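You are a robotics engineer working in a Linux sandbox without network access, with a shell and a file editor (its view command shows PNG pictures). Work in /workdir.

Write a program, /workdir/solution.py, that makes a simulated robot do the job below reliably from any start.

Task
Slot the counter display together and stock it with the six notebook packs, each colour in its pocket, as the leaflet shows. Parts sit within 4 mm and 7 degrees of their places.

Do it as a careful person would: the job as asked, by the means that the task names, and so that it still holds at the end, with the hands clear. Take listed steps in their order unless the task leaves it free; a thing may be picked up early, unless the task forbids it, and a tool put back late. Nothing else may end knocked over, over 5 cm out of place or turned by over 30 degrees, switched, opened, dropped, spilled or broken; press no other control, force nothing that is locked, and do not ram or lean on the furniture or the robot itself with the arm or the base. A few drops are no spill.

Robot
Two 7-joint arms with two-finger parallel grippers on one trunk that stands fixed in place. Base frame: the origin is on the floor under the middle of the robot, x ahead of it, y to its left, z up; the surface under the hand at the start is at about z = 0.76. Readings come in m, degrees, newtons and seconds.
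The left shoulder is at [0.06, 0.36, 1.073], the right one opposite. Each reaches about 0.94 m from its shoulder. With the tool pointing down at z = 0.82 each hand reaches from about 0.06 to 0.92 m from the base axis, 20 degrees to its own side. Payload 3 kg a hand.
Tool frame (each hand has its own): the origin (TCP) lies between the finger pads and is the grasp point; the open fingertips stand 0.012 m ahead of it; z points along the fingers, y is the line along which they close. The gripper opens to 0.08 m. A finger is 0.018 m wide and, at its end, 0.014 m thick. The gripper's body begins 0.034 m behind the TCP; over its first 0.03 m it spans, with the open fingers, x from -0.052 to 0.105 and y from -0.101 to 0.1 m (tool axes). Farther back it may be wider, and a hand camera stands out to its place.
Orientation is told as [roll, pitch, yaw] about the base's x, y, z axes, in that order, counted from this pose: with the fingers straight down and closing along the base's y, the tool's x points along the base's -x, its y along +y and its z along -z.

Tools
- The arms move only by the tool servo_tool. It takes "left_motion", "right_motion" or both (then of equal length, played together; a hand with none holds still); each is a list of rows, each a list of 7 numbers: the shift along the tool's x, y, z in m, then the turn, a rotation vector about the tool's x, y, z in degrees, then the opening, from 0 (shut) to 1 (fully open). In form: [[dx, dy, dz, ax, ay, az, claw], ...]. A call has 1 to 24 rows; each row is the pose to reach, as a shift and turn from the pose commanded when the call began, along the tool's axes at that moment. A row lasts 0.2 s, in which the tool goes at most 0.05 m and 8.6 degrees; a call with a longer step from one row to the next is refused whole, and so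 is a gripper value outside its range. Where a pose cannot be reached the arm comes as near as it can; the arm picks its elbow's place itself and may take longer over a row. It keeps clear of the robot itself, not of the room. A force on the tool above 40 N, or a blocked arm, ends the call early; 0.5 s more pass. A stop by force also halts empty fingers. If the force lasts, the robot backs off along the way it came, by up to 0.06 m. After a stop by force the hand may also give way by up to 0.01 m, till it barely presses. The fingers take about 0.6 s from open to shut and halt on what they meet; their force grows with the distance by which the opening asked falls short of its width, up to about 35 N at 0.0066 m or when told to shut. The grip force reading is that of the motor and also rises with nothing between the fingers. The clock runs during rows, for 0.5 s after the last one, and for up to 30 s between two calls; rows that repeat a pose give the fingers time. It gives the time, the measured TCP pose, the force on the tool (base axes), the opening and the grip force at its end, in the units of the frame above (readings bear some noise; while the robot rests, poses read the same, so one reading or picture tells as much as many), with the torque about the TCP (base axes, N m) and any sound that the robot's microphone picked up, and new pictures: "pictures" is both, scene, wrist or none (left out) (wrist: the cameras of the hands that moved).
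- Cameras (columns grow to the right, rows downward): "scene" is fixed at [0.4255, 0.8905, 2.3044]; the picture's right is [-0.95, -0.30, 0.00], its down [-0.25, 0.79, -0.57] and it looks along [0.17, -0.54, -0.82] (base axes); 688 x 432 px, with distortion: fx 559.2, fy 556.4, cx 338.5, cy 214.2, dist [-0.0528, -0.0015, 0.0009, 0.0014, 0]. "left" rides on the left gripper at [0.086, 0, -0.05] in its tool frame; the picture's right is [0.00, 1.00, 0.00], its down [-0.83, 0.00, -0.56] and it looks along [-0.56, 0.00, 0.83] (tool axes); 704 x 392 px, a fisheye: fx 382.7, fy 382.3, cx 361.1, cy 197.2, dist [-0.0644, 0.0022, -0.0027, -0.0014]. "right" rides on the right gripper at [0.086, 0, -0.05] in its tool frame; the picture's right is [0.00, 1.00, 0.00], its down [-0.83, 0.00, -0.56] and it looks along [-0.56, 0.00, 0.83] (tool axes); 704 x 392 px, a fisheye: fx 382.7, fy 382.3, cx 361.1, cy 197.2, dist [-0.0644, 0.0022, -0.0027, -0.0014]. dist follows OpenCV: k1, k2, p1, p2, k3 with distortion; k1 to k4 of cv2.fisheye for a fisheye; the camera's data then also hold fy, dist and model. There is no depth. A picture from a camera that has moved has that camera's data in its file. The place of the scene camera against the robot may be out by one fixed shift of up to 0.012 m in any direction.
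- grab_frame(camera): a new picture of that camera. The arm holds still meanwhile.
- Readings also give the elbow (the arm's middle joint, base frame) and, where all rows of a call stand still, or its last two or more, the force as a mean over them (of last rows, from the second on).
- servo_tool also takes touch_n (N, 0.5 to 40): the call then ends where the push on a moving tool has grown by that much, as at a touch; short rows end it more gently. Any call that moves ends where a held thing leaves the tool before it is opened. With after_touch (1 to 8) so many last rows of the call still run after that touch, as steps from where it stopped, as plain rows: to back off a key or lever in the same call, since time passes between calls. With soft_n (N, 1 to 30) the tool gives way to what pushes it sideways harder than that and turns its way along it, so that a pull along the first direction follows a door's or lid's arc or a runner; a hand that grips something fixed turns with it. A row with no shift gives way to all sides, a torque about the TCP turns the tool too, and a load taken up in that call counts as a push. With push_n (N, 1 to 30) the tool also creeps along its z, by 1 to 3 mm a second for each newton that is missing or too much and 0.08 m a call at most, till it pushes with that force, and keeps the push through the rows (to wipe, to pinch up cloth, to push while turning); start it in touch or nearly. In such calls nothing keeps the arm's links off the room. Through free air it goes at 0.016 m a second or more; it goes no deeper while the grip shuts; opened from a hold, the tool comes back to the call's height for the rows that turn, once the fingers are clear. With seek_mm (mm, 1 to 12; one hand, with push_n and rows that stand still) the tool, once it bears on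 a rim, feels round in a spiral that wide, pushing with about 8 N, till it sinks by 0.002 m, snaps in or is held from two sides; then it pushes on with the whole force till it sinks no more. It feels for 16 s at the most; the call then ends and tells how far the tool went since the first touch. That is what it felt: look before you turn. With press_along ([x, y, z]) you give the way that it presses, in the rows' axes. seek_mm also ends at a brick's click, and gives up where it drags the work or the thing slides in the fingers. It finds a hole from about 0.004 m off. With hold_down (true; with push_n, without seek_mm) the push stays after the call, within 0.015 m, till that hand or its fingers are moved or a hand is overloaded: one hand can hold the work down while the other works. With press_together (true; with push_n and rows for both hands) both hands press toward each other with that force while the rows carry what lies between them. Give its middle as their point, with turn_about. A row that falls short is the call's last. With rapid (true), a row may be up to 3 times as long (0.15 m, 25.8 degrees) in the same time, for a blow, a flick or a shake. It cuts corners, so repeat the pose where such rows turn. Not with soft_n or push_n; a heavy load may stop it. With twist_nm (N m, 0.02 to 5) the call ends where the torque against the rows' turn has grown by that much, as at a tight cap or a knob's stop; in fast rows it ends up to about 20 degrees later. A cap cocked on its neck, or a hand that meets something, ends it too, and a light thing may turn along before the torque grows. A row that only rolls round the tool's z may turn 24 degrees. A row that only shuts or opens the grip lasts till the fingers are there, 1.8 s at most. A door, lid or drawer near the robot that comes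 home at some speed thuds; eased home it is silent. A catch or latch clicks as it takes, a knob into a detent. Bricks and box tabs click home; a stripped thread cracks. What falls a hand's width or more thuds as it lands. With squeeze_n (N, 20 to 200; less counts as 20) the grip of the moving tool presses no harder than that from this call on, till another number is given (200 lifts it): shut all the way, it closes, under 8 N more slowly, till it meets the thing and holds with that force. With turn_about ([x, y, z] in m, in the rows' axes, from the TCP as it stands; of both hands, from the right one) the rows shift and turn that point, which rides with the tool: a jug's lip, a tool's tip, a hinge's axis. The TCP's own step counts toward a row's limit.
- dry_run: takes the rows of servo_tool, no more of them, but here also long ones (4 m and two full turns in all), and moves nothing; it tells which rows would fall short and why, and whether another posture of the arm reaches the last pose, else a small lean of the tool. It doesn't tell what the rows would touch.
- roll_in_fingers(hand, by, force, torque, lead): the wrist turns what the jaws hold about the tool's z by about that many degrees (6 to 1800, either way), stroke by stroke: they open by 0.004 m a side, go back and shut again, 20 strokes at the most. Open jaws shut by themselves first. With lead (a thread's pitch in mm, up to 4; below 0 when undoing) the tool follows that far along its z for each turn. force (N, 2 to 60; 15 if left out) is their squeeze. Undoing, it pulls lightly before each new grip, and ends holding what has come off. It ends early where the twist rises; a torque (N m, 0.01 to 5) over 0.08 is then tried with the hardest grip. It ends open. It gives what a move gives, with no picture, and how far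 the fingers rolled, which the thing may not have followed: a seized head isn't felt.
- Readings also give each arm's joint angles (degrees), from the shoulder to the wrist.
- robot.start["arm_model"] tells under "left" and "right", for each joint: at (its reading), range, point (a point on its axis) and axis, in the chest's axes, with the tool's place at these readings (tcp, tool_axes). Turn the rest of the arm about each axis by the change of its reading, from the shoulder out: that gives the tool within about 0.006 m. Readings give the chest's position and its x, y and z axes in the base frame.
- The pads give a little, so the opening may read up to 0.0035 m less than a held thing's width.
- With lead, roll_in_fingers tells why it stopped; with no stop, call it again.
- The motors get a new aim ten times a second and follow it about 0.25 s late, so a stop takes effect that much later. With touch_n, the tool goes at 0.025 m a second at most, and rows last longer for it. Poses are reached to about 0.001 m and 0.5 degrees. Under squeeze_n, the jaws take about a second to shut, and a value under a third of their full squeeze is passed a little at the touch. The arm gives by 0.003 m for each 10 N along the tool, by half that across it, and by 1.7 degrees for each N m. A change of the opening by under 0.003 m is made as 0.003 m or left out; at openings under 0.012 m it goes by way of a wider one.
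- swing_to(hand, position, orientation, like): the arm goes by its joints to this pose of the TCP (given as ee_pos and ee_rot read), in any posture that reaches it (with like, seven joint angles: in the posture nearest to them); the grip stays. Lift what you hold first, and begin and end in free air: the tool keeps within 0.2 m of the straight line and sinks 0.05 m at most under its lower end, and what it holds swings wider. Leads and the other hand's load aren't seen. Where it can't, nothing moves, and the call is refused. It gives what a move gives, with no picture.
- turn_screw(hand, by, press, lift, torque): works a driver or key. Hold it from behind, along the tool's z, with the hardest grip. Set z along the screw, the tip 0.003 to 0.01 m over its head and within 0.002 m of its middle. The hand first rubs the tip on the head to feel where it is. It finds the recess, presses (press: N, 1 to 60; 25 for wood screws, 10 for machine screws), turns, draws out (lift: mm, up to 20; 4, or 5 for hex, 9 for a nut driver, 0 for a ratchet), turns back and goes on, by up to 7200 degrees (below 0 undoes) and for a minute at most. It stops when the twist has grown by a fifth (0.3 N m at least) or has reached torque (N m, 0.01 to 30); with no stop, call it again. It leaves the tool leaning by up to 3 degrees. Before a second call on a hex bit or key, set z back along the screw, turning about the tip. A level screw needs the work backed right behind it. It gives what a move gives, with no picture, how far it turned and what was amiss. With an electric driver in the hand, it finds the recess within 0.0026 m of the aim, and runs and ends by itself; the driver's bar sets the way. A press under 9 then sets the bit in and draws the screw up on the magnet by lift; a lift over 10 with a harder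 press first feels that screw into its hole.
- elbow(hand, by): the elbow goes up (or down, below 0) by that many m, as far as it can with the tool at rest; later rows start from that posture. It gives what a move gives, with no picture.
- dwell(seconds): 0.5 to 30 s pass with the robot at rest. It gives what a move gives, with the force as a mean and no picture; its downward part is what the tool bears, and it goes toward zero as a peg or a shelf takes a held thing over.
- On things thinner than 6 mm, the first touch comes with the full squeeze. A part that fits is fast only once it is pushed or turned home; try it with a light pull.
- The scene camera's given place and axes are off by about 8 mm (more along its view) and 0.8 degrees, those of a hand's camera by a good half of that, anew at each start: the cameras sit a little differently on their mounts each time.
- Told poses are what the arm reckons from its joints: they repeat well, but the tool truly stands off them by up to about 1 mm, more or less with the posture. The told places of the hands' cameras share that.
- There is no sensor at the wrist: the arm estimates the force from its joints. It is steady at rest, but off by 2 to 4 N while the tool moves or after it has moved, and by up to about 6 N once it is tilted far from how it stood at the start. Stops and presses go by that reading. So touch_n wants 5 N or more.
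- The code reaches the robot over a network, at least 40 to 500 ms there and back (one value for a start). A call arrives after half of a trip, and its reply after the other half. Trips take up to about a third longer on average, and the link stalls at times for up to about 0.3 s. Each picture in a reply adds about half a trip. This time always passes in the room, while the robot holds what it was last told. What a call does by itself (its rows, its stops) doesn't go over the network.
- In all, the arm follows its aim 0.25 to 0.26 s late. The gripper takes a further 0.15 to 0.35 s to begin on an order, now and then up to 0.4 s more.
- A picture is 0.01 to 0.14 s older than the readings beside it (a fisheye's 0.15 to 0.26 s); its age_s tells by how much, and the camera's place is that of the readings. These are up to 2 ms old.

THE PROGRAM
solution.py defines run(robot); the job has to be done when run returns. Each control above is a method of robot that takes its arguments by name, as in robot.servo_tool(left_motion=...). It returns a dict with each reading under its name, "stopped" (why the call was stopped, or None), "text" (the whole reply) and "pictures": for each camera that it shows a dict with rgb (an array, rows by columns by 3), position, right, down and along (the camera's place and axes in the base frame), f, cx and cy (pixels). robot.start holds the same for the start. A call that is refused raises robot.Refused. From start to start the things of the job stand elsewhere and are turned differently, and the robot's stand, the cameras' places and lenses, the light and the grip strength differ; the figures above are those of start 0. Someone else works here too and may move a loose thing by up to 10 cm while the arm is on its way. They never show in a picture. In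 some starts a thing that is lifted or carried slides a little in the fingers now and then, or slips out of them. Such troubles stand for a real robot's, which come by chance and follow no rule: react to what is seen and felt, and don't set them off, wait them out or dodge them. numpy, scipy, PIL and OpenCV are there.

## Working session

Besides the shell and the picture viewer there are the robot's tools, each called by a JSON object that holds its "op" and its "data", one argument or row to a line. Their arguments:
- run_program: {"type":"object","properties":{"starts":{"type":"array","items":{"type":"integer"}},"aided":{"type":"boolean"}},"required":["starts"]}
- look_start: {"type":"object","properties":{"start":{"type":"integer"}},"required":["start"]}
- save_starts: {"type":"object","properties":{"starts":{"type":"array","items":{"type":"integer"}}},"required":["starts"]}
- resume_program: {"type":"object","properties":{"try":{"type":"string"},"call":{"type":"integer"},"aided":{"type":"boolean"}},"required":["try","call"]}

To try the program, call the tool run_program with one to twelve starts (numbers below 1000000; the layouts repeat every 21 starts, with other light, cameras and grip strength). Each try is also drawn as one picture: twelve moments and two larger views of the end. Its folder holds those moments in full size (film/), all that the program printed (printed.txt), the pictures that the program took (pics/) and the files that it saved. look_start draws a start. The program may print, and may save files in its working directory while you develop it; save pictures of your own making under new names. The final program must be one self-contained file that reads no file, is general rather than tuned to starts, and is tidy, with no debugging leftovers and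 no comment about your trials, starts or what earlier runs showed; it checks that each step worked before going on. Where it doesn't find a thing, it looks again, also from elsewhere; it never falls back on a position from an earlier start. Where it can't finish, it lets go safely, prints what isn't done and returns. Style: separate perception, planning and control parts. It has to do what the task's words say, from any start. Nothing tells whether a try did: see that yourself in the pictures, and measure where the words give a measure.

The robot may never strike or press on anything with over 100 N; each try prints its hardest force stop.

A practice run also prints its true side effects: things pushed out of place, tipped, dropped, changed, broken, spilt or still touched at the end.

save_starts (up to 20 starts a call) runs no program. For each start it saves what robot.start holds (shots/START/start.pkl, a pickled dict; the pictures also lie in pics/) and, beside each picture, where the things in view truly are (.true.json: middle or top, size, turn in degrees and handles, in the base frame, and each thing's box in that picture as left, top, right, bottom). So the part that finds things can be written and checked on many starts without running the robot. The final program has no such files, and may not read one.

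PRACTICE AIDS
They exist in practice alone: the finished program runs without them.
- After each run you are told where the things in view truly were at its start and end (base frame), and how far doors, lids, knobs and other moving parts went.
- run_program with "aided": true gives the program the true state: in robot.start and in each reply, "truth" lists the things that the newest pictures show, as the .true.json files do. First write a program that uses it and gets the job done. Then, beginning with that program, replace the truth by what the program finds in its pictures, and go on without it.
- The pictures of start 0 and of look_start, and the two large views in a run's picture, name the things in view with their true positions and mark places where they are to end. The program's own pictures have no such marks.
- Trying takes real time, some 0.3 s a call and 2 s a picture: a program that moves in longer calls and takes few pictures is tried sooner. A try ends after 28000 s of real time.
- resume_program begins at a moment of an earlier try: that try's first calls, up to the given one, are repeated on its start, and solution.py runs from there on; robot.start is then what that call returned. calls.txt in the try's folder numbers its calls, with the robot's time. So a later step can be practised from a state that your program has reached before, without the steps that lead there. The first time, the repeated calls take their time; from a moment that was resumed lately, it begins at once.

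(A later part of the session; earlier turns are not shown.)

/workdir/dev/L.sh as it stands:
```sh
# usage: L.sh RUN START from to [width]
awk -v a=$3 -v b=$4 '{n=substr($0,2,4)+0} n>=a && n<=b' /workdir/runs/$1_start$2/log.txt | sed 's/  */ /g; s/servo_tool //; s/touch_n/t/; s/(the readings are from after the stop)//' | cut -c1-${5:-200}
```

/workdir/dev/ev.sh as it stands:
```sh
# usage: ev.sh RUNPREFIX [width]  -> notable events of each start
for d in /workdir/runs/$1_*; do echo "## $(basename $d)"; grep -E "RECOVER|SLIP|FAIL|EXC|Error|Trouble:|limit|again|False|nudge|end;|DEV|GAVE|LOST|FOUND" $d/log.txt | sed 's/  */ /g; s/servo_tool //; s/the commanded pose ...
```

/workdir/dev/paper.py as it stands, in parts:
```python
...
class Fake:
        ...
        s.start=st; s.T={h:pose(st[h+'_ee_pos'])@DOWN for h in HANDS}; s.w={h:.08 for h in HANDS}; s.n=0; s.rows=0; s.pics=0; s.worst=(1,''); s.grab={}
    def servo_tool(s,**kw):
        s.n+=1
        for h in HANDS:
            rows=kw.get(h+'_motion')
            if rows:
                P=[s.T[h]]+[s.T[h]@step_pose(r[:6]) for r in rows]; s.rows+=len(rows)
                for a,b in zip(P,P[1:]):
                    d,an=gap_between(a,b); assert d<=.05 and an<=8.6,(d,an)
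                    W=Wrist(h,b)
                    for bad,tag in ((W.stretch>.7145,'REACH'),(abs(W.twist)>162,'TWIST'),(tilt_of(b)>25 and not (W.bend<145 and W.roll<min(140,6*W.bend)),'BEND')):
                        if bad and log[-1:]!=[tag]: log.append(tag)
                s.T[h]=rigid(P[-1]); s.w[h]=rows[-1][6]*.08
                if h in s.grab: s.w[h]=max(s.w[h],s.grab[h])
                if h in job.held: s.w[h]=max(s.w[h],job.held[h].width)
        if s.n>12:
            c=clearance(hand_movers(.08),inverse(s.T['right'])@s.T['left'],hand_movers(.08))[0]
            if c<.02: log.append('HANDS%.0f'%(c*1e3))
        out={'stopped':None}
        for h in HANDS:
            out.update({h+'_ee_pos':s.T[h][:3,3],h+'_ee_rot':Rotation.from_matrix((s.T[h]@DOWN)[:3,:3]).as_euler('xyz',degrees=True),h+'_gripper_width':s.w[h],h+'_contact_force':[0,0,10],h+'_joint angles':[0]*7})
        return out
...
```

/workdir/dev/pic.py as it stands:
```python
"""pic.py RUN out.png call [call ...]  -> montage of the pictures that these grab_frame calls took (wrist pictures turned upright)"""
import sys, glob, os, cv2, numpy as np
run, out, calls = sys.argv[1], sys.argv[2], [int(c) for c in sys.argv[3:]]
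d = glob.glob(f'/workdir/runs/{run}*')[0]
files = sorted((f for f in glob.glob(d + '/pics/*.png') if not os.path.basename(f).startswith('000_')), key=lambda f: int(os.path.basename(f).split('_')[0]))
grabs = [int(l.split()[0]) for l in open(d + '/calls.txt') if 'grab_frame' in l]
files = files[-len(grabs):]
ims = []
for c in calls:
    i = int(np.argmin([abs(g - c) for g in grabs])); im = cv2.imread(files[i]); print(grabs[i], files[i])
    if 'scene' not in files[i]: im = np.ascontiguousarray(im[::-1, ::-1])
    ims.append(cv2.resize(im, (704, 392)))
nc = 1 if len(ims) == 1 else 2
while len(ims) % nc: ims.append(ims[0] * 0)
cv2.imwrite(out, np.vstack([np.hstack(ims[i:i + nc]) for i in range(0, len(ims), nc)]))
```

```bash
cd /workdir; bash dev/ev.sh 028 170 | grep -E "##|SLIP|FOUND|GAVE|EXC|end;|Trouble" | awk '{k=$0; sub(/^\[[^]]*\] */,"",k); if (k!=p) print; p=k}' | head -150
```

```text
## 028_start21
[ 173 374.7] Trouble: the left hand has lost what it held
[ 173 374.7] SLIP/LOST panel (758.4 72.5 970.2 | 0.30 -0.80 151.60)
[ 190 398.7] FOUND panel 4 (637.9 128.6 809.2 | 90.36 42.97 -114.58) rel (-183.7 101.5 49.2 | 90.36 42.97 -23.04) sup 0.85
[ 190 398.7] Trouble: the panel cannot be gripped where it is
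[ 194 410.1] GAVE UP on panel the panel cannot be gripped where it is
[ 197 417.1] Trouble: the panel cannot be gripped where it is
[ 201 421.7] GAVE UP on panel the panel cannot be gripped where it is
[ 231 471.2] Trouble: the price board cannot be gripped where it is
[ 238 480.6] GAVE UP on price board the price board cannot be gripped where it is
[ 241 486.2] Trouble: the low board cannot be gripped where it is
[ 245 491.0] GAVE UP on low board the low board cannot be gripped where it is
[ 277 532.1] Trouble: the high board has slid in the fingers
[ 348 591.6] GAVE UP on high board the high board has slid in the fingers
[ 425 727.7] Trouble: there is no free way for the left hand
[ 427 730.2] GAVE UP on low riser there is no free way for the left hand
[ 568 963.2] Trouble: the right hand has lost what it held
[ 568 963.2] SLIP/LOST red pack (534.9 -24.3 934.5 | 0.20 0.10 -91.10)
[ 586 990.3] FOUND red pack 4 (646.1 -76.8 774.8 | -90.69 -0.15 -92.69) rel (20.9 114.7 14.8 | -90.69 -0.15 -1.11) sup 0.79
[ 586 990.3] Trouble: there is no room for the low riser
[ 590 1020.2] GAVE UP on red pack there is no room for the low riser
[ 623 1097.9] Trouble: the green pack does not go in
[ 673 1144.6] Trouble: the green pack cannot be handed over
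[ 675 1147.1] GAVE UP on green pack the green pack cannot be handed over
[ 751 1270.5] SLIP/LOST purple pack (556.8 -107.9 845.6 | 0.04 0.06 -91.63)
[ 752 1270.5] Trouble: the purple pack does not sit in its place
[ 767 1296.1] NOT FOUND purple pack 4 (556.8 -107.9 845.6 | 0.04 0.06 -91.63) rel (54.7 26.2 85.6 | 0.04 0.06 0.17) sup 0.28
[ 773 1313.6] NOT FOUND purple pack 6 (556.8 -107.9 845.6 | 0.04 0.06 -91.63) rel (55.5 25.9 85.6 | 0.04 0.06 0.29) sup 0.25
[ 785 1346.1] NOT FOUND purple pack 6 (556.8 -107.9 845.6 | 0.04 0.06 -91.63) rel (53.8 26.0 85.6 | 0.04 0.06 0.16) sup 0.24
[ 791 1366.9] NOT FOUND purple pack 8 (556.8 -107.9 845.6 | 0.04 0.06 -91.63) rel (54.0 26.1 85.6 | 0.04 0.06 0.06) sup 0.22
[ 803 1401.4] NOT FOUND purple pack 6 (556.8 -107.9 845.6 | 0.04 0.06 -91.63) rel (54.4 26.1 85.6 | 0.04 0.06 0.12) sup 0.23
[ 809 1420.3] NOT FOUND purple pack 8 (556.8 -107.9 845.6 | 0.04 0.06 -91.63) rel (54.2 25.7 85.6 | 0.04 0.06 0.17) sup 0.23
[ 822 1454.3] NOT FOUND purple pack 6 (556.8 -107.9 845.6 | 0.04 0.06 -91.63) rel (55.2 26.0 85.6 | 0.04 0.06 -0.08) sup 0.26
[ 828 1475.3] NOT FOUND purple pack 8 (556.8 -107.9 845.6 | 0.04 0.06 -91.63) rel (55.0 26.0 85.6 | 0.04 0.06 -0.05) sup 0.25
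[ 828 1475.3] Trouble: the purple pack is lost
[ 845 1514.4] NOT FOUND purple pack 4 (556.8 -107.9 845.6 | 0.04 0.06 -91.63) rel (54.6 26.1 85.6 | 0.04 0.06 0.26) sup 0.27
[ 851 1533.4] NOT FOUND purple pack 6 (556.8 -107.9 845.6 | 0.04 0.06 -91.63) rel (54.7 25.9 85.6 | 0.04 0.06 0.31) sup 0.26
[ 864 1566.2] NOT FOUND purple pack 6 (556.8 -107.9 845.6 | 0.04 0.06 -91.63) rel (54.3 26.3 85.6 | 0.04 0.06 0.21) sup 0.27
[ 871 1590.9] NOT FOUND purple pack 8 (556.8 -107.9 845.6 | 0.04 0.06 -91.63) rel (54.1 26.5 85.6 | 0.04 0.06 0.19) sup 0.21
[ 883 1626.3] NOT FOUND purple pack 6 (556.8 -107.9 845.6 | 0.04 0.06 -91.63) rel (54.5 26.2 85.6 | 0.04 0.06 0.03) sup 0.22
[ 889 1646.8] NOT FOUND purple pack 8 (556.8 -107.9 845.6 | 0.04 0.06 -91.63) rel (54.3 25.9 85.6 | 0.04 0.06 0.10) sup 0.21
[ 902 1681.6] NOT FOUND purple pack 6 (556.8 -107.9 845.6 | 0.04 0.06 -91.63) rel (55.5 25.9 85.6 | 0.04 0.06 0.04) sup 0.24
[ 908 1703.5] NOT FOUND purple pack 8 (556.8 -107.9 845.6 | 0.04 0.06 -91.63) rel (55.3 26.1 85.6 | 0.04 0.06 0.03) sup 0.26
[ 908 1703.5] Trouble: the purple pack is lost
[ 926 1743.1] NOT FOUND purple pack 4 (556.8 -107.9 845.6 | 0.04 0.06 -91.63) rel (55.1 26.0 85.6 | 0.04 0.06 0.14) sup 0.26
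[ 932 1760.7] NOT FOUND purple pack 6 (556.8 -107.9 845.6 | 0.04 0.06 -91.63) rel (55.8 25.9 85.6 | 0.04 0.06 0.24) sup 0.24
[ 944 1793.3] NOT FOUND purple pack 6 (556.8 -107.9 845.6 | 0.04 0.06 -91.63) rel (54.4 26.2 85.6 | 0.04 0.06 0.46) sup 0.25
[ 950 1816.0] NOT FOUND purple pack 8 (556.8 -107.9 845.6 | 0.04 0.06 -91.63) rel (54.2 26.1 85.6 | 0.04 0.06 0.18) sup 0.24
[ 962 1851.4] NOT FOUND purple pack 6 (556.8 -107.9 845.6 | 0.04 0.06 -91.63) rel (54.7 26.1 85.6 | 0.04 0.06 0.16) sup 0.24
[ 968 1872.0] NOT FOUND purple pack 8 (556.8 -107.9 845.6 | 0.04 0.06 -91.63) rel (54.1 25.6 85.6 | 0.04 0.06 0.15) sup 0.24
[ 982 1911.6] NOT FOUND purple pack 6 (556.8 -107.9 845.6 | 0.04 0.06 -91.63) rel (56.9 25.9 85.6 | 0.04 0.06 -0.03) sup 0.26
[ 990 1938.1] NOT FOUND purple pack 8 (556.8 -107.9 845.6 | 0.04 0.06 -91.63) rel (56.5 26.1 85.6 | 0.04 0.06 -0.04) sup 0.26
[ 990 1938.1] Trouble: the purple pack is lost
[1007 1974.2] NOT FOUND purple pack 4 (556.8 -107.9 845.6 | 0.04 0.06 -91.63) rel (54.9 26.5 85.6 | 0.04 0.06 -0.13) sup 0.26
[1013 1992.3] NOT FOUND purple pack 6 (556.8 -107.9 845.6 | 0.04 0.06 -91.63) rel (54.6 26.2 85.6 | 0.04 0.06 -0.01) sup 0.25
[1025 2024.4] NOT FOUND purple pack 6 (556.8 -107.9 845.6 | 0.04 0.06 -91.63) rel (54.3 25.7 85.6 | 0.04 0.06 -0.06) sup 0.25
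[1031 2043.5] NOT FOUND purple pack 8 (556.8 -107.9 845.6 | 0.04 0.06 -91.63) rel (54.3 26.0 85.6 | 0.04 0.06 -0.09) sup 0.23
[1043 2077.7] NOT FOUND purple pack 6 (556.8 -107.9 845.6 | 0.04 0.06 -91.63) rel (54.6 25.9 85.6 | 0.04 0.06 0.17) sup 0.23
[1049 2099.5] NOT FOUND purple pack 8 (556.8 -107.9 845.6 | 0.04 0.06 -91.63) rel (55.0 26.0 85.6 | 0.04 0.06 0.06) sup 0.22
[1062 2134.6] NOT FOUND purple pack 6 (556.8 -107.9 845.6 | 0.04 0.06 -91.63) rel (55.8 26.0 85.6 | 0.04 0.06 -0.04) sup 0.23
[1068 2154.6] NOT FOUND purple pack 8 (556.8 -107.9 845.6 | 0.04 0.06 -91.63) rel (56.0 26.0 85.6 | 0.04 0.06 -0.10) sup 0.24
[1068 2154.6] Trouble: the purple pack is lost
[1068 2154.6] GAVE UP on purple pack the purple pack is lost
[1176 2349.4] end; cpu 516
## 028_start23
[ 486 1036.6] Trouble: the tall board has slid in the fingers
[ 564 1218.0] Trouble: the board rack is lost
[ 673 1554.1] end; cpu 220
## 028_start24
[ 134 249.4] Trouble: the plinth could not be brought within reach
[ 646 1131.7] Trouble: the right hand has lost what it held
[ 646 1131.7] SLIP/LOST tall riser (562.4 -315.3 959.9 | 0.10 0.10 169.90)
[ 663 1160.7] FOUND tall riser 4 (554.7 -342.6 772.6 | -89.42 0.36 168.37) rel (263.5 9.4 12.6 | -89.42 0.36 -99.58) sup 0.93
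[ 664 1170.4] Trouble: the tall riser cannot be gripped where it is
[ 668 1177.6] GAVE UP on tall riser the tall riser cannot be gripped where it is
[ 911 1590.3] Trouble: there is no room for the tall riser
[ 918 1659.5] GAVE UP on post there is no room for the tall riser
[ 956 1750.1] SLIP/LOST header (630.6 -82.5 998.3 | -0.12 0.13 -91.99)
[ 957 1750.1] Trouble: the header does not sit in its place
[ 972 1780.3] FOUND header 4 (629.0 -117.2 911.1 | 177.89 -89.70 -90.49) rel (35.6 74.6 151.1 | 177.89 -89.70 1.77) sup 0.76
[ 972 1780.3] Trouble: there is no room for the tall riser
[ 976 1815.2] GAVE UP on header there is no room for the tall riser
[ 985 1857.8] end; cpu 498
## 028_start25
[ 199 374.5] Trouble: the plinth could not be brought within reach
[ 535 974.0] Trouble: the high board has slid in the fingers
[ 535 974.0] Trouble: the high board cannot be handed over
[ 535 974.0] GAVE UP on high board the high board cannot be handed over
[ 696 1243.0] SLIP/LOST tall riser (557.7 87.8 785.9 | 0.25 -0.01 -88.78)
[ 697 1243.0] Trouble: the tall riser does not sit in its place
[ 713 1272.8] FOUND tall riser 4 (560.2 69.6 898.8 | 5.19 -30.89 -90.76) rel (-36.6 28.5 138.8 | 5.19 -30.89 -2.01) sup 0.80
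[1084 1914.2] end; cpu 136
## 028_start26
[ 199 459.0] Trouble: the plinth could not be brought within reach
[ 991 2007.0] end; cpu 133
## 028_start27
[ 441 955.6] SLIP/LOST low riser (465.0 285.3 760.0 | 0.00 0.00 90.00)
[ 456 984.9] FOUND low riser 4 (466.0 282.3 758.8 | -2.11 0.20 89.97) rel (-380.2 -72.8 -1.2 | -2.11 0.20 -179.42) sup 0.82
[ 456 984.9] EXC Traceback (most recent call last):
[ 456 984.9] end; cpu 62
## 028_start29
[ 829 1562.7] SLIP/LOST header (657.4 -33.3 998.5 | -0.06 0.17 -98.62)
[ 830 1562.7] Trouble: the header does not sit in its place
[ 844 1593.0] FOUND header 4 (703.4 170.0 787.8 | -92.24 -0.81 -110.82) rel (-210.5 89.5 27.8 | -92.24 -0.81 -12.85) sup 0.95
[ 847 1606.3] Trouble: the left hand was stopped in row 4 (left hand): the arm was blocked (forearm on something outside); 
[ 900 1703.4] SLIP/LOST header (657.9 -36.9 999.0 | 0.71 0.66 -97.55)
[ 901 1703.4] Trouble: the header does not sit in its place
[ 914 1731.3] FOUND header 4 (704.4 187.1 786.2 | -90.27 -0.92 -110.47) rel (-227.9 88.3 26.2 | -90.27 -0.92 -12.47) sup 0.95
[ 918 1744.8] Trouble: the left hand was stopped in row 2 (left hand): the arm was blocked (forearm on something outside); 
[ 976 1845.1] SLIP/LOST header (657.7 -38.6 998.7 | 0.49 -0.19 -97.53)
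[ 977 1845.1] Trouble: the header does not sit in its place
[ 977 1845.1] GAVE UP on header the header does not sit in its place
[ 987 1864.3] end; cpu 140
## 028_start30
[ 138 280.3] Trouble: the plinth could not be brought within reach
[ 301 614.9] Trouble: the left hand has lost what it held
[ 301 614.9] SLIP/LOST low riser (470.9 256.0 794.7 | -0.10 -0.10 49.00)
[ 320 649.0] FOUND low riser 4 (471.9 254.7 758.5 | -1.37 0.13 29.12) rel (-316.4 -56.0 -1.5 | -1.37 0.13 118.99) sup 0.86
[ 404 820.1] Trouble: the left hand has lost what it held
[ 404 820.1] SLIP/LOST price board (542.3 261.4 797.3 | -0.50 0.00 -91.20)
[ 423 851.6] FOUND price board 4 (541.7 263.1 765.8 | -0.40 -0.02 -91.22) rel (-324.1 13.4 5.8 | -0.40 -0.02 -1.39) sup 0.89
[ 454 914.4] Trouble: the low board cannot be gripped where it is
[ 466 932.4] GAVE UP on low board the low board cannot be gripped where it is
[ 897 1725.7] Trouble: the right hand fell short of its goal
[1027 1960.4] Trouble: the header does not go in
[1059 2009.2] end; cpu 137
```

```bash
cd /workdir; for d in runs/025_* runs/026_* runs/027_*; do echo "## $d"; grep -E "lost what|has slid" $d/log.txt -A3 | grep -E "lost what|has slid|LOST|FOUND" | cut -c1-160; done; cat runs/028_start26/printed.txt | tail -5; ls runs/028_start26 | grep -v state_ | head -30
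```

```text
## runs/025_start0
## runs/025_start1
## runs/025_start3
## runs/025_start4
## runs/025_start8
## runs/025_start9
## runs/026_start0
## runs/026_start10
## runs/026_start11
## runs/026_start13
## runs/026_start14
## runs/026_start2
## runs/026_start3
## runs/026_start4
## runs/026_start5
## runs/026_start6
## runs/026_start7
## runs/026_start9
## runs/027_start15
## runs/027_start16
## runs/027_start18
## runs/027_start19
## runs/027_start20
## runs/027_start22
## runs/027_start28
## runs/027_start33
Trying again: the plinth could not be brought within reach.
The display is built and stocked.
[ 988 1994.7]   part header True (-1.53 -0.75 -0.47 | 0.21 0.64 0.38) sup 0.82
calls.txt
film
film.png
log.txt
o0074_001_NOconfirm_plinth.jpg
o0078_002_again_plinth.jpg
o0092_003_NOconfirm_plinth.jpg
o0096_004_again_plinth.jpg
o0115_005_NOconfirm_plinth.jpg
o0120_006_again_plinth.jpg
o0149_007_NOconfirm_plinth.jpg
o0153_008_again_plinth.jpg
o0189_009_NOconfirm_plinth.jpg
o0193_010_again_plinth.jpg
o0216_011_NOconfirm_plinth.jpg
o0220_012_again_plinth.jpg
pics
printed.txt
solution.py
```

```bash
cd /workdir; for s in 24 25 26 30; do echo "#### $s"; awk '/===== fit header/{f=1} f' runs/028_start$s/log.txt | sed 's/  */ /g; s/servo_tool //; s/touch_n/t/' | cut -c1-210 | head -42; done
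```

```text
#### 24
[ 921 1697.5] ===== fit header
[ 923 1701.8] confirm board rack True (-0.31 -0.98 0.00 | 0.00 -0.00 -0.05) sup 0.71
[ 923 1701.8] part header True (-0.00 0.00 0.00 | 0.00 -0.00 -0.00) sup 0.93
[ 926 1709.7] . {'t': 8.0} l [0.6568 0.255 0.8132] F[-1.9, 0.7, 1.7] w0.015
[ 928 1711.9] close_on header left (0.0 0.0 47.0 | 0.00 0.00 0.00) tool (656.4 255.0 813.0 | -0.54 0.00 -92.30) True w 0.004
[ 928 1711.9] lift header left
[ 933 1721.3] confirm plinth True (-1.61 2.59 0.00 | -0.00 0.00 0.15) sup 0.67
[ 933 1721.3] held True moved (0.92 0.15 3.19 | -0.05 0.23 -0.01) disp (-0.19 -0.14 -0.09 | -0.05 0.06 0.00) rel (2.8 71.9 310.6 | -0.21 0.07 0.11) sup 0.52 0.76
[ 935 1727.3] . {'t': 8} l [ 0.6317 -0.081 1.0709] F[-0.5, 0.6, 0.6] w0.004
[ 937 1727.3] held True moved (-0.96 0.16 -0.03 | 0.06 1.27 0.03) disp (0.68 -0.45 -0.52 | -0.10 -0.14 0.02) rel (-0.8 75.6 267.7 | -0.04 1.54 0.07) sup 0.40 0.79
[ 943 1732.9] held True moved (-0.07 0.35 -0.81 | 0.06 -0.09 0.02) disp (0.28 -0.47 -0.48 | -0.10 -0.08 -0.02) rel (-1.5 74.2 268.0 | 0.06 0.09 0.12) sup 0.37 0.78
[ 946 1735.4] held True moved (0.26 0.46 -0.27 | 0.05 -0.66 -0.00) disp (0.66 -0.49 -0.51 | -0.12 -0.10 0.02) rel (0.8 74.5 267.6 | 0.07 -0.55 0.04) sup 0.77 0.68
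[ 951 1745.4] . {'t': 8} STOP row 18 (left hand): touch l [ 0.6303 -0.081 1.0435] F[-0.7, 1.2, -0.7] w0.004
[ 951 1745.4] lower 32.2 left 4.2
[ 951 1745.4] inserted, height 0.7 drop 0.0
[ 956 1750.1] part header False (-0.00 -0.12 -0.18 | -0.12 0.13 0.32) sup 0.29
[ 956 1750.1] SLIP/LOST header (630.6 -82.5 998.3 | -0.12 0.13 -91.99)
[ 957 1750.1] Trouble: the header does not sit in its place
[ 957 1750.1] RECOVER
[ 972 1780.3] FOUND header 4 (629.0 -117.2 911.1 | 177.89 -89.70 -90.49) rel (35.6 74.6 151.1 | 177.89 -89.70 1.77) sup 0.76
[ 972 1780.3] ===== fit header
[ 972 1780.3] Trouble: there is no room for the tall riser
[ 972 1780.3] RECOVER
[ 976 1815.2] ===== fit header
[ 976 1815.2] Trouble: there is no room for the tall riser
[ 976 1815.2] RECOVER
[ 976 1815.2] ===== fit header
[ 976 1815.2] Trouble: there is no room for the tall riser
[ 976 1815.2] RECOVER
[ 976 1815.2] ===== fit header
[ 976 1815.2] Trouble: there is no room for the tall riser
[ 976 1815.2] GAVE UP on header there is no room for the tall riser
[ 985 1857.8] end; cpu 498
#### 25
[1050 1848.6] ===== fit header
[1054 1858.9] part header True (0.01 0.07 -0.00 | 0.06 -0.00 -0.01) sup 0.89
[1057 1866.5] . {'t': 8.0} l [0.663 0.3317 0.8134] F[-0.1, 0.8, 0.8] w0.0152
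[1060 1869.5] close_on header left (0.0 0.0 47.0 | 0.00 0.00 0.00) tool (662.0 331.7 813.0 | -0.50 0.00 -88.26) True w 0.004
[1060 1869.5] lift header left
[1066 1881.5] held True moved (-3.32 0.25 0.71 | 0.05 -0.23 -0.04) disp (0.45 -0.58 -0.69 | -0.12 -0.09 0.12) rel (-3.2 73.2 310.5 | 0.27 -0.24 -0.07) sup 0.48 0.90
[1068 1887.2] . {'t': 8} l [0.6072 0.0303 1.074 ] F[2.1, -1.1, 1.1] w0.004
[1070 1887.2] confirm plinth True (-0.89 0.65 0.69 | 0.12 0.09 -0.10) sup 0.64
[1070 1887.2] held True moved (-0.98 0.56 0.91 | 0.14 0.44 -0.04) disp (0.38 -0.54 -0.37 | -0.14 -0.09 0.12) rel (-0.4 75.0 269.2 | 0.38 0.20 -0.09) sup 0.81 0.90
[1075 1897.2] . {'t': 8} l [0.6075 0.0305 1.0447] F[0.6, -0.2, 6.7] w0.004
[1075 1897.2] lower 33.3 left 4.9
[1075 1897.2] inserted, height 1.4 drop 0.0
[1080 1902.4] part header True (-0.92 -0.04 0.16 | 0.34 0.32 -0.04) sup 0.83
[1084 1914.2] end; cpu 136
#### 26
[ 949 1918.4] ===== fit header
[ 951 1922.6] part header True (-0.00 -0.00 0.00 | -0.00 -0.00 -0.00) sup 0.95
[ 954 1931.2] . {'t': 8.0} l [0.6674 0.3148 0.813 ] F[-0.7, -1.9, 0.6] w0.0156
[ 956 1933.7] close_on header left (0.0 0.0 47.0 | 0.00 0.00 0.00) tool (667.7 314.7 813.0 | -0.73 0.00 -80.63) True w 0.0042
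[ 956 1933.7] lift header left
[ 963 1951.0] held True moved (0.16 0.05 1.05 | 0.02 0.59 0.12) disp (0.64 -0.70 -0.82 | -0.16 -0.07 0.07) rel (-0.2 74.8 309.8 | 0.38 0.65 0.29) sup 0.84 0.67
[ 965 1957.7] . {'t': 8} l [0.6021 0.0036 1.0728] F[-1.2, -1.1, -0.2] w0.0042
[ 967 1957.7] confirm plinth True (-0.40 0.50 0.82 | 0.16 0.07 -0.01) sup 0.67
[ 967 1957.7] held True moved (-1.07 0.28 2.35 | 0.03 1.16 0.01) disp (0.24 -0.56 -0.37 | -0.15 -0.08 0.07) rel (-0.3 75.1 269.8 | 0.18 1.42 0.02) sup 0.83 0.73
[ 970 1964.5] . {'t': 8} STOP row 7 (left hand): touch l [0.6017 0.0046 1.0703] F[-1.3, -1.7, -0.1] w0.0042
[ 970 1964.5] lower 33.6 left 32.3
[ 971 1969.6] . {'push_n': 7, 'press_along': [0.02792163872356888, -0.0, 0.9996101150403545]} l [0.6021 0.0043 1.0701] F[-2.3, -0.3, 6.9] w0.0042
[ 974 1971.4] confirm plinth True (-1.20 0.92 0.38 | 0.15 0.08 -0.06) sup 0.64
[ 974 1971.4] held True moved (-0.69 0.18 -1.88 | 0.19 0.70 0.09) disp (1.10 -1.03 -1.30 | -0.09 -0.07 -0.11) rel (-1.3 74.3 303.2 | -0.01 0.81 -0.04) sup 0.77 0.85
[ 976 1977.6] . {'t': 8} l [0.6012 0.0042 1.0715] F[-1.0, -2.4, -0.3] w0.0042
[ 978 1977.6] confirm plinth True (-0.16 0.64 1.31 | 0.09 0.07 0.08) sup 0.66
[ 978 1977.6] held True moved (0.23 -0.00 -0.20 | 0.01 -0.35 0.10) disp (0.42 -0.70 -0.49 | -0.17 -0.09 0.02) rel (0.2 73.8 266.5 | -0.03 -0.41 0.26) sup 0.90 0.67
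[ 983 1989.4] . {'t': 8} STOP row 19 (left hand): touch l [0.6009 0.0043 1.0451] F[-1.8, -2.7, 1.0] w0.0042
[ 983 1989.4] lower 33.4 left 5.1
[ 983 1989.4] inserted, height 1.6 drop 0.0
[ 988 1994.7] confirm plinth True (-1.20 -0.13 0.49 | 0.17 0.09 -0.08) sup 0.70
[ 988 1994.7] part header True (-1.53 -0.75 -0.47 | 0.21 0.64 0.38) sup 0.82
[ 991 2007.0] end; cpu 133
#### 30
[ 939 1810.4] ===== fit header
[ 941 1814.4] part header True (-0.00 0.00 0.00 | 0.00 0.00 -0.00) sup 0.94
[ 944 1823.1] . {'t': 8.0} l [0.6625 0.2582 0.813 ] F[-0.4, 0.2, 0.7] w0.0155
[ 946 1825.6] close_on header left (0.0 0.0 47.0 | 0.00 0.00 0.00) tool (662.7 258.5 813.0 | -0.45 -0.00 -90.96) True w 0.004
[ 946 1825.6] lift header left
[ 954 1842.0] held True moved (1.41 0.34 1.23 | 0.06 -0.07 0.00) disp (0.46 -0.67 -0.46 | -0.13 -0.02 0.02) rel (0.5 74.8 310.7 | 0.20 -0.25 0.01) sup 0.26 0.82
[ 956 1848.2] . {'t': 8} l [ 0.6074 -0.062 1.074 ] F[0.5, -0.2, -0.1] w0.004
[ 958 1848.2] confirm plinth True (-0.57 0.72 0.46 | 0.13 0.02 0.01) sup 0.60
[ 958 1848.2] held True moved (-0.54 0.35 -0.03 | 0.09 0.48 0.01) disp (0.87 -1.53 -1.33 | -0.21 -0.09 0.06) rel (-0.2 75.4 269.8 | -0.00 0.80 -0.05) sup 0.11 0.88
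[ 963 1857.8] . {'t': 8} STOP row 12 (left hand): touch l [ 0.6067 -0.0618 1.0591] F[0.3, -0.6, 1.5] w0.004
[ 963 1857.8] lower 33.5 left 19.9
[ 964 1863.0] . {'push_n': 7, 'press_along': [0.00523596383141958, 0.00698116460057274, 0.9999619232868701]} l [ 0.6067 -0.0618 1.0589] F[-0.4, -0.5, 7.0] w0.004
[ 967 1865.0] confirm plinth True (-0.84 1.52 1.34 | 0.21 0.09 -0.06) sup 0.62
[ 967 1865.0] held True moved (-9.14 -0.15 7.58 | -0.05 11.71 0.00) disp (-0.67 2.38 -0.58 | -0.01 -0.02 -0.02) rel (-8.1 70.7 311.6 | -0.45 11.74 0.03) sup 0.00 0.80
[ 969 1872.0] . {'t': 8} l [ 0.6098 -0.062 1.0697] F[-0.4, -0.7, 5.4] w0.004
[ 971 1872.0] confirm plinth True (0.67 -1.66 0.58 | 0.01 0.02 0.05) sup 0.59
[ 971 1872.0] held True moved (-0.83 0.19 -3.12 | 0.06 1.16 -0.00) disp (-1.07 -1.09 -0.41 | -0.14 -0.02 0.16) rel (0.1 77.2 268.1 | 0.40 1.10 -0.24) sup 0.00 0.83
[ 977 1878.4] confirm plinth True (1.36 1.27 0.41 | 0.14 0.02 -0.21) sup 0.58
[ 977 1878.4] held True moved (-0.06 0.29 -1.11 | 0.07 -0.19 0.00) disp (-0.96 -1.92 -0.56 | -0.17 -0.02 0.20) rel (-0.4 74.7 268.3 | -0.15 0.01 -0.15) sup 0.00 0.89
[ 983 1884.8] confirm plinth True (0.90 1.92 0.56 | 0.17 0.02 -0.19) sup 0.58
[ 983 1884.8] held True moved (-0.07 0.30 -0.49 | 0.07 -0.02 0.00) disp (-1.03 -1.99 -0.60 | -0.17 -0.02 0.19) rel (0.4 74.4 268.1 | -0.24 -0.09 -0.18) sup 0.00 0.84
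[ 988 1893.3] . {'t': 8} STOP row 6 (left hand): touch l [ 0.6054 -0.061 1.0706] F[-0.3, -0.5, 0.5] w0.004
[ 988 1893.3] lower 33.2 left 32.7
[ 989 1898.5] . {'push_n': 7, 'press_along': [0.224951054343865, 0.003401186245594212, 0.9743641285893618]} l [ 0.6062 -0.0611 1.0704] F[-0.3, 0.2, 6.0] w0.004
[ 992 1900.3] confirm plinth True (0.93 1.86 0.61 | 0.17 0.02 -0.15) sup 0.58
[ 992 1900.3] held True moved (0.14 0.36 -1.22 | 0.08 -0.43 0.01) disp (-0.88 -2.37 -0.47 | -0.16 -0.02 0.17) rel (0.2 73.7 303.2 | -0.15 -0.83 -0.17) sup 0.00 0.90
[ 994 1906.2] . {'t': 8} l [ 0.6058 -0.0623 1.072 ] F[0.7, 0.2, -0.9] w0.004
[ 996 1906.2] confirm plinth True (0.62 2.37 0.47 | 0.16 0.02 -0.18) sup 0.59
[ 996 1906.2] held True moved (-0.13 0.33 0.69 | 0.07 0.24 0.00) disp (-1.03 -2.30 -0.67 | -0.17 -0.03 0.22) rel (0.9 74.0 268.6 | 0.05 0.12 0.34) sup 0.00 0.87
[1002 1912.6] confirm plinth True (1.21 2.34 0.67 | 0.17 0.03 -0.19) sup 0.58
[1002 1912.6] held True moved (-0.10 0.31 0.37 | 0.07 0.15 0.00) disp (-0.98 -2.17 -0.63 | -0.17 -0.03 0.22) rel (0.5 74.4 268.9 | 0.05 0.17 0.21) sup 0.00 0.86
[1007 1921.0] . {'t': 8} STOP row 7 (left hand): touch l [ 0.6067 -0.0618 1.0696] F[0.1, -0.4, -0.6] w0.004
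[1007 1921.0] lower 32.7 left 31.5
[1008 1926.2] . {'push_n': 7, 'press_along': [0.2283508701106557, 0.003398424575146178, 0.9735729714973158]} l [ 0.6067 -0.0628 1.0588] F[1.5, -1.3, 4.4] w0.004
[1009 1928.2] . {'t': 8} STOP row 6 (left hand): touch l [ 0.6075 -0.0631 1.0595] F[1.0, -1.2, 0.2] w0.004
[1009 1928.2] lower 20.7 left 21.4
[1010 1933.4] . {'push_n': 7, 'press_along': [0.23344536385590542, -1.3877787807814457e-17, 0.9723699203976766]} l [ 0.6072 -0.0624 1.0591] F[0.2, -1.2, 6.5] w0.004
[1014 1936.5] confirm plinth True (0.98 2.09 0.64 | 0.17 0.03 -0.28) sup 0.59
[1014 1936.5] held True moved (10.12 0.27 0.94 | 0.06 -11.19 0.02) disp (-0.11 -2.33 0.25 | -0.15 -0.01 0.01) rel (10.1 74.9 306.2 | 0.01 -11.84 0.20) sup 0.06 0.87
[1016 1942.9] . {'t': 8} l [ 0.6058 -0.0612 1.0731] F[0.4, 0.9, -0.1] w0.004
[1018 1942.9] confirm plinth True (-0.02 1.42 -0.25 | 0.15 0.01 0.05) sup 0.60
[1018 1942.9] held True moved (-0.09 0.16 -0.24 | 0.10 0.24 0.03) disp (0.68 -1.43 -1.20 | -0.20 -0.06 0.01) rel (-0.3 73.8 270.3 | 0.20 0.15 0.17) sup 0.27 0.83
```

```bash
cd /workdir; grep -h "part post" runs/028_*/log.txt runs/027_*/log.txt | cut -c1-120 | awk 'NR%1==0' | head -70; python dev/pic.py 028_start24 v/a.png 945 946 955 956
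```

```text
[1078 2181.5]   part post True (0.21 -0.17 -0.00 | -0.05 0.00 -0.13) sup 0.83
[1108 2230.6]   part post True (0.29 -0.12 -0.41 | -0.04 -0.12 -0.08) sup 0.79
[1113 2244.7]   part post True (0.04 -0.06 -0.00 | -0.01 -0.00 -0.07) sup 0.73
[1146 2292.9]   part post True (-0.08 0.08 -0.41 | 0.04 -0.02 -0.45) sup 0.78
[ 861 1520.1]   part post True (1.49 0.09 -0.00 | 0.01 0.00 -0.08) sup 0.85
[ 863 1521.6]   part post True (0.79 0.27 0.00 | 0.07 -0.00 -0.04) sup 0.89
[ 911 1590.3]   part post True (-0.27 0.14 -0.09 | 0.02 -0.04 0.22) sup 0.84
[ 970 1717.6]   part post True (-0.02 0.15 0.00 | 0.04 0.00 0.08) sup 0.79
[ 972 1719.1]   part post True (2.70 -0.35 -0.00 | -0.04 0.00 0.04) sup 0.78
[1003 1769.3]   part post True (-0.29 -0.93 -0.09 | -0.21 0.34 0.26) sup 0.88
[1008 1784.5]   part post True (0.91 0.07 -0.00 | 0.02 0.00 0.05) sup 0.68
[1050 1848.6]   part post True (-0.55 -0.18 0.04 | -0.07 0.50 -0.19) sup 0.85
[ 888 1805.2]   part post True (3.07 -0.05 -0.00 | -0.05 -0.00 0.01) sup 0.73
[ 918 1861.5]   part post True (0.22 -0.50 0.01 | -0.03 0.52 0.00) sup 0.88
[ 920 1866.9]   part post True (1.02 0.03 -0.00 | -0.00 -0.00 -0.04) sup 0.75
[ 949 1918.4]   part post True (-0.05 -0.82 -0.31 | -0.07 0.19 -0.13) sup 0.71
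[ 724 1372.8]   part post True (-0.16 -0.03 0.00 | 0.01 -0.00 -0.02) sup 0.46
[ 753 1425.9]   part post True (3.39 -0.25 0.16 | -0.13 -0.63 -0.04) sup 0.42
[ 755 1430.8]   part post True (-0.00 -0.04 0.00 | -0.01 0.00 0.06) sup 0.55
[ 800 1505.1]   part post True (-0.30 -0.07 -0.20 | 0.05 0.03 -0.03) sup 0.71
[ 865 1667.2]   part post True (0.08 -0.12 -0.00 | -0.04 -0.00 0.08) sup 0.58
[ 910 1754.5]   part post True (0.02 -0.03 -0.00 | 0.00 0.00 0.03) sup 0.44
[ 939 1810.4]   part post True (3.55 -0.01 0.08 | -0.04 -0.72 -0.21) sup 0.68
[ 674 1196.9]   part post True (-0.31 0.27 0.00 | 0.08 -0.00 0.17) sup 0.80
[ 700 1236.8]   part post True (-1.41 0.21 -0.39 | -0.02 0.21 -0.15) sup 0.81
[ 703 1242.2]   part post True (0.01 0.04 0.00 | 0.02 -0.00 0.01) sup 0.55
[ 761 1324.3]   part post True (-0.13 0.10 -0.01 | -0.08 -0.19 0.09) sup 0.90
[ 657 1155.8]   part post True (1.93 -0.27 0.00 | -0.13 -0.00 -0.02) sup 0.83
[ 851 1416.8]   part post True (-0.83 0.18 0.57 | 0.04 0.19 0.28) sup 0.81
[ 853 1421.8]   part post True (0.03 -0.25 -0.00 | -0.08 0.00 -0.05) sup 0.89
[1001 1618.3]   part post True (-1.28 -0.19 0.66 | -0.03 0.33 0.01) sup 0.74
[ 753 1342.8]   part post True (1.82 0.21 -0.00 | 0.01 -0.00 -0.11) sup 0.91
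[ 768 1370.1]   part post True (-0.83 -0.17 0.00 | -0.20 0.00 -0.17) sup 0.61
[ 807 1437.2]   part post True (-0.59 0.28 -0.10 | 0.13 -0.41 0.11) sup 0.87
[ 813 1451.6]   part post True (0.92 -0.47 0.00 | -0.10 -0.00 0.22) sup 0.87
[ 838 1491.4]   part post True (0.13 0.14 0.58 | 0.03 0.12 -0.11) sup 0.80
[ 690 1255.2]   part post True (0.10 0.04 -0.00 | -0.01 0.00 -0.06) sup 0.71
[ 737 1328.0]   part post True (0.08 0.46 0.07 | -0.04 0.32 0.37) sup 0.92
[ 739 1332.7]   part post True (0.06 -0.00 -0.00 | 0.09 0.00 0.06) sup 0.64
[ 764 1372.0]   part post True (-0.11 -0.02 0.02 | -0.07 0.04 0.21) sup 0.79
[ 999 1660.3]   part post True (-0.20 -0.01 0.00 | -2.14 -0.00 -0.09) sup 0.47
[1015 1684.3]   part post True (-0.11 3.55 0.05 | 1.67 -0.00 0.32) sup 0.71
[1026 1701.9]   part post True (-0.42 1.11 0.00 | 0.38 0.00 0.56) sup 0.82
[1095 1798.0]   part post True (0.33 0.10 1.04 | 0.03 0.25 0.09) sup 0.75
[1100 1807.2]   part post True (-0.10 0.10 -0.00 | -0.00 -0.00 0.18) sup 0.62
[1140 1864.1]   part post True (0.81 0.17 0.08 | -0.02 0.19 0.09) sup 0.85
[ 757 1267.8]   part post True (0.05 0.05 -0.00 | 0.03 -0.00 0.08) sup 0.57
[ 797 1330.0]   part post True (-0.92 0.07 0.12 | 0.02 0.13 -0.06) sup 0.80
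[ 800 1339.4]   part post True (0.03 0.02 -0.00 | 0.00 -0.00 -0.04) sup 0.77
[ 850 1409.7]   part post True (0.28 -0.03 -0.08 | -0.08 -0.04 0.02) sup 0.81
[ 700 1176.1]   part post True (-0.58 0.19 0.00 | 0.07 0.00 0.13) sup 0.73
[ 737 1231.2]   part post True (-0.44 0.02 -0.70 | -0.07 -0.08 0.14) sup 0.75
[ 743 1245.6]   part post True (-0.08 0.03 0.00 | 0.04 -0.00 0.04) sup 0.47
[ 764 1275.2]   part post True (-0.32 0.03 -0.03 | 0.01 -0.13 0.06) sup 0.83
[ 972 1957.5]   part post True (1.46 0.23 0.00 | 0.04 -0.00 -0.05) sup 0.88
[1108 2154.9]   part post True (-1.02 -2.13 1.31 | 0.22 0.21 -0.19) sup 0.77
945 /workdir/runs/028_start24/pics/1004_right.png
946 /workdir/runs/028_start24/pics/1005_left.png
955 /workdir/runs/028_start24/pics/1014_left.png
956 /workdir/runs/028_start24/pics/1015_right.png
```

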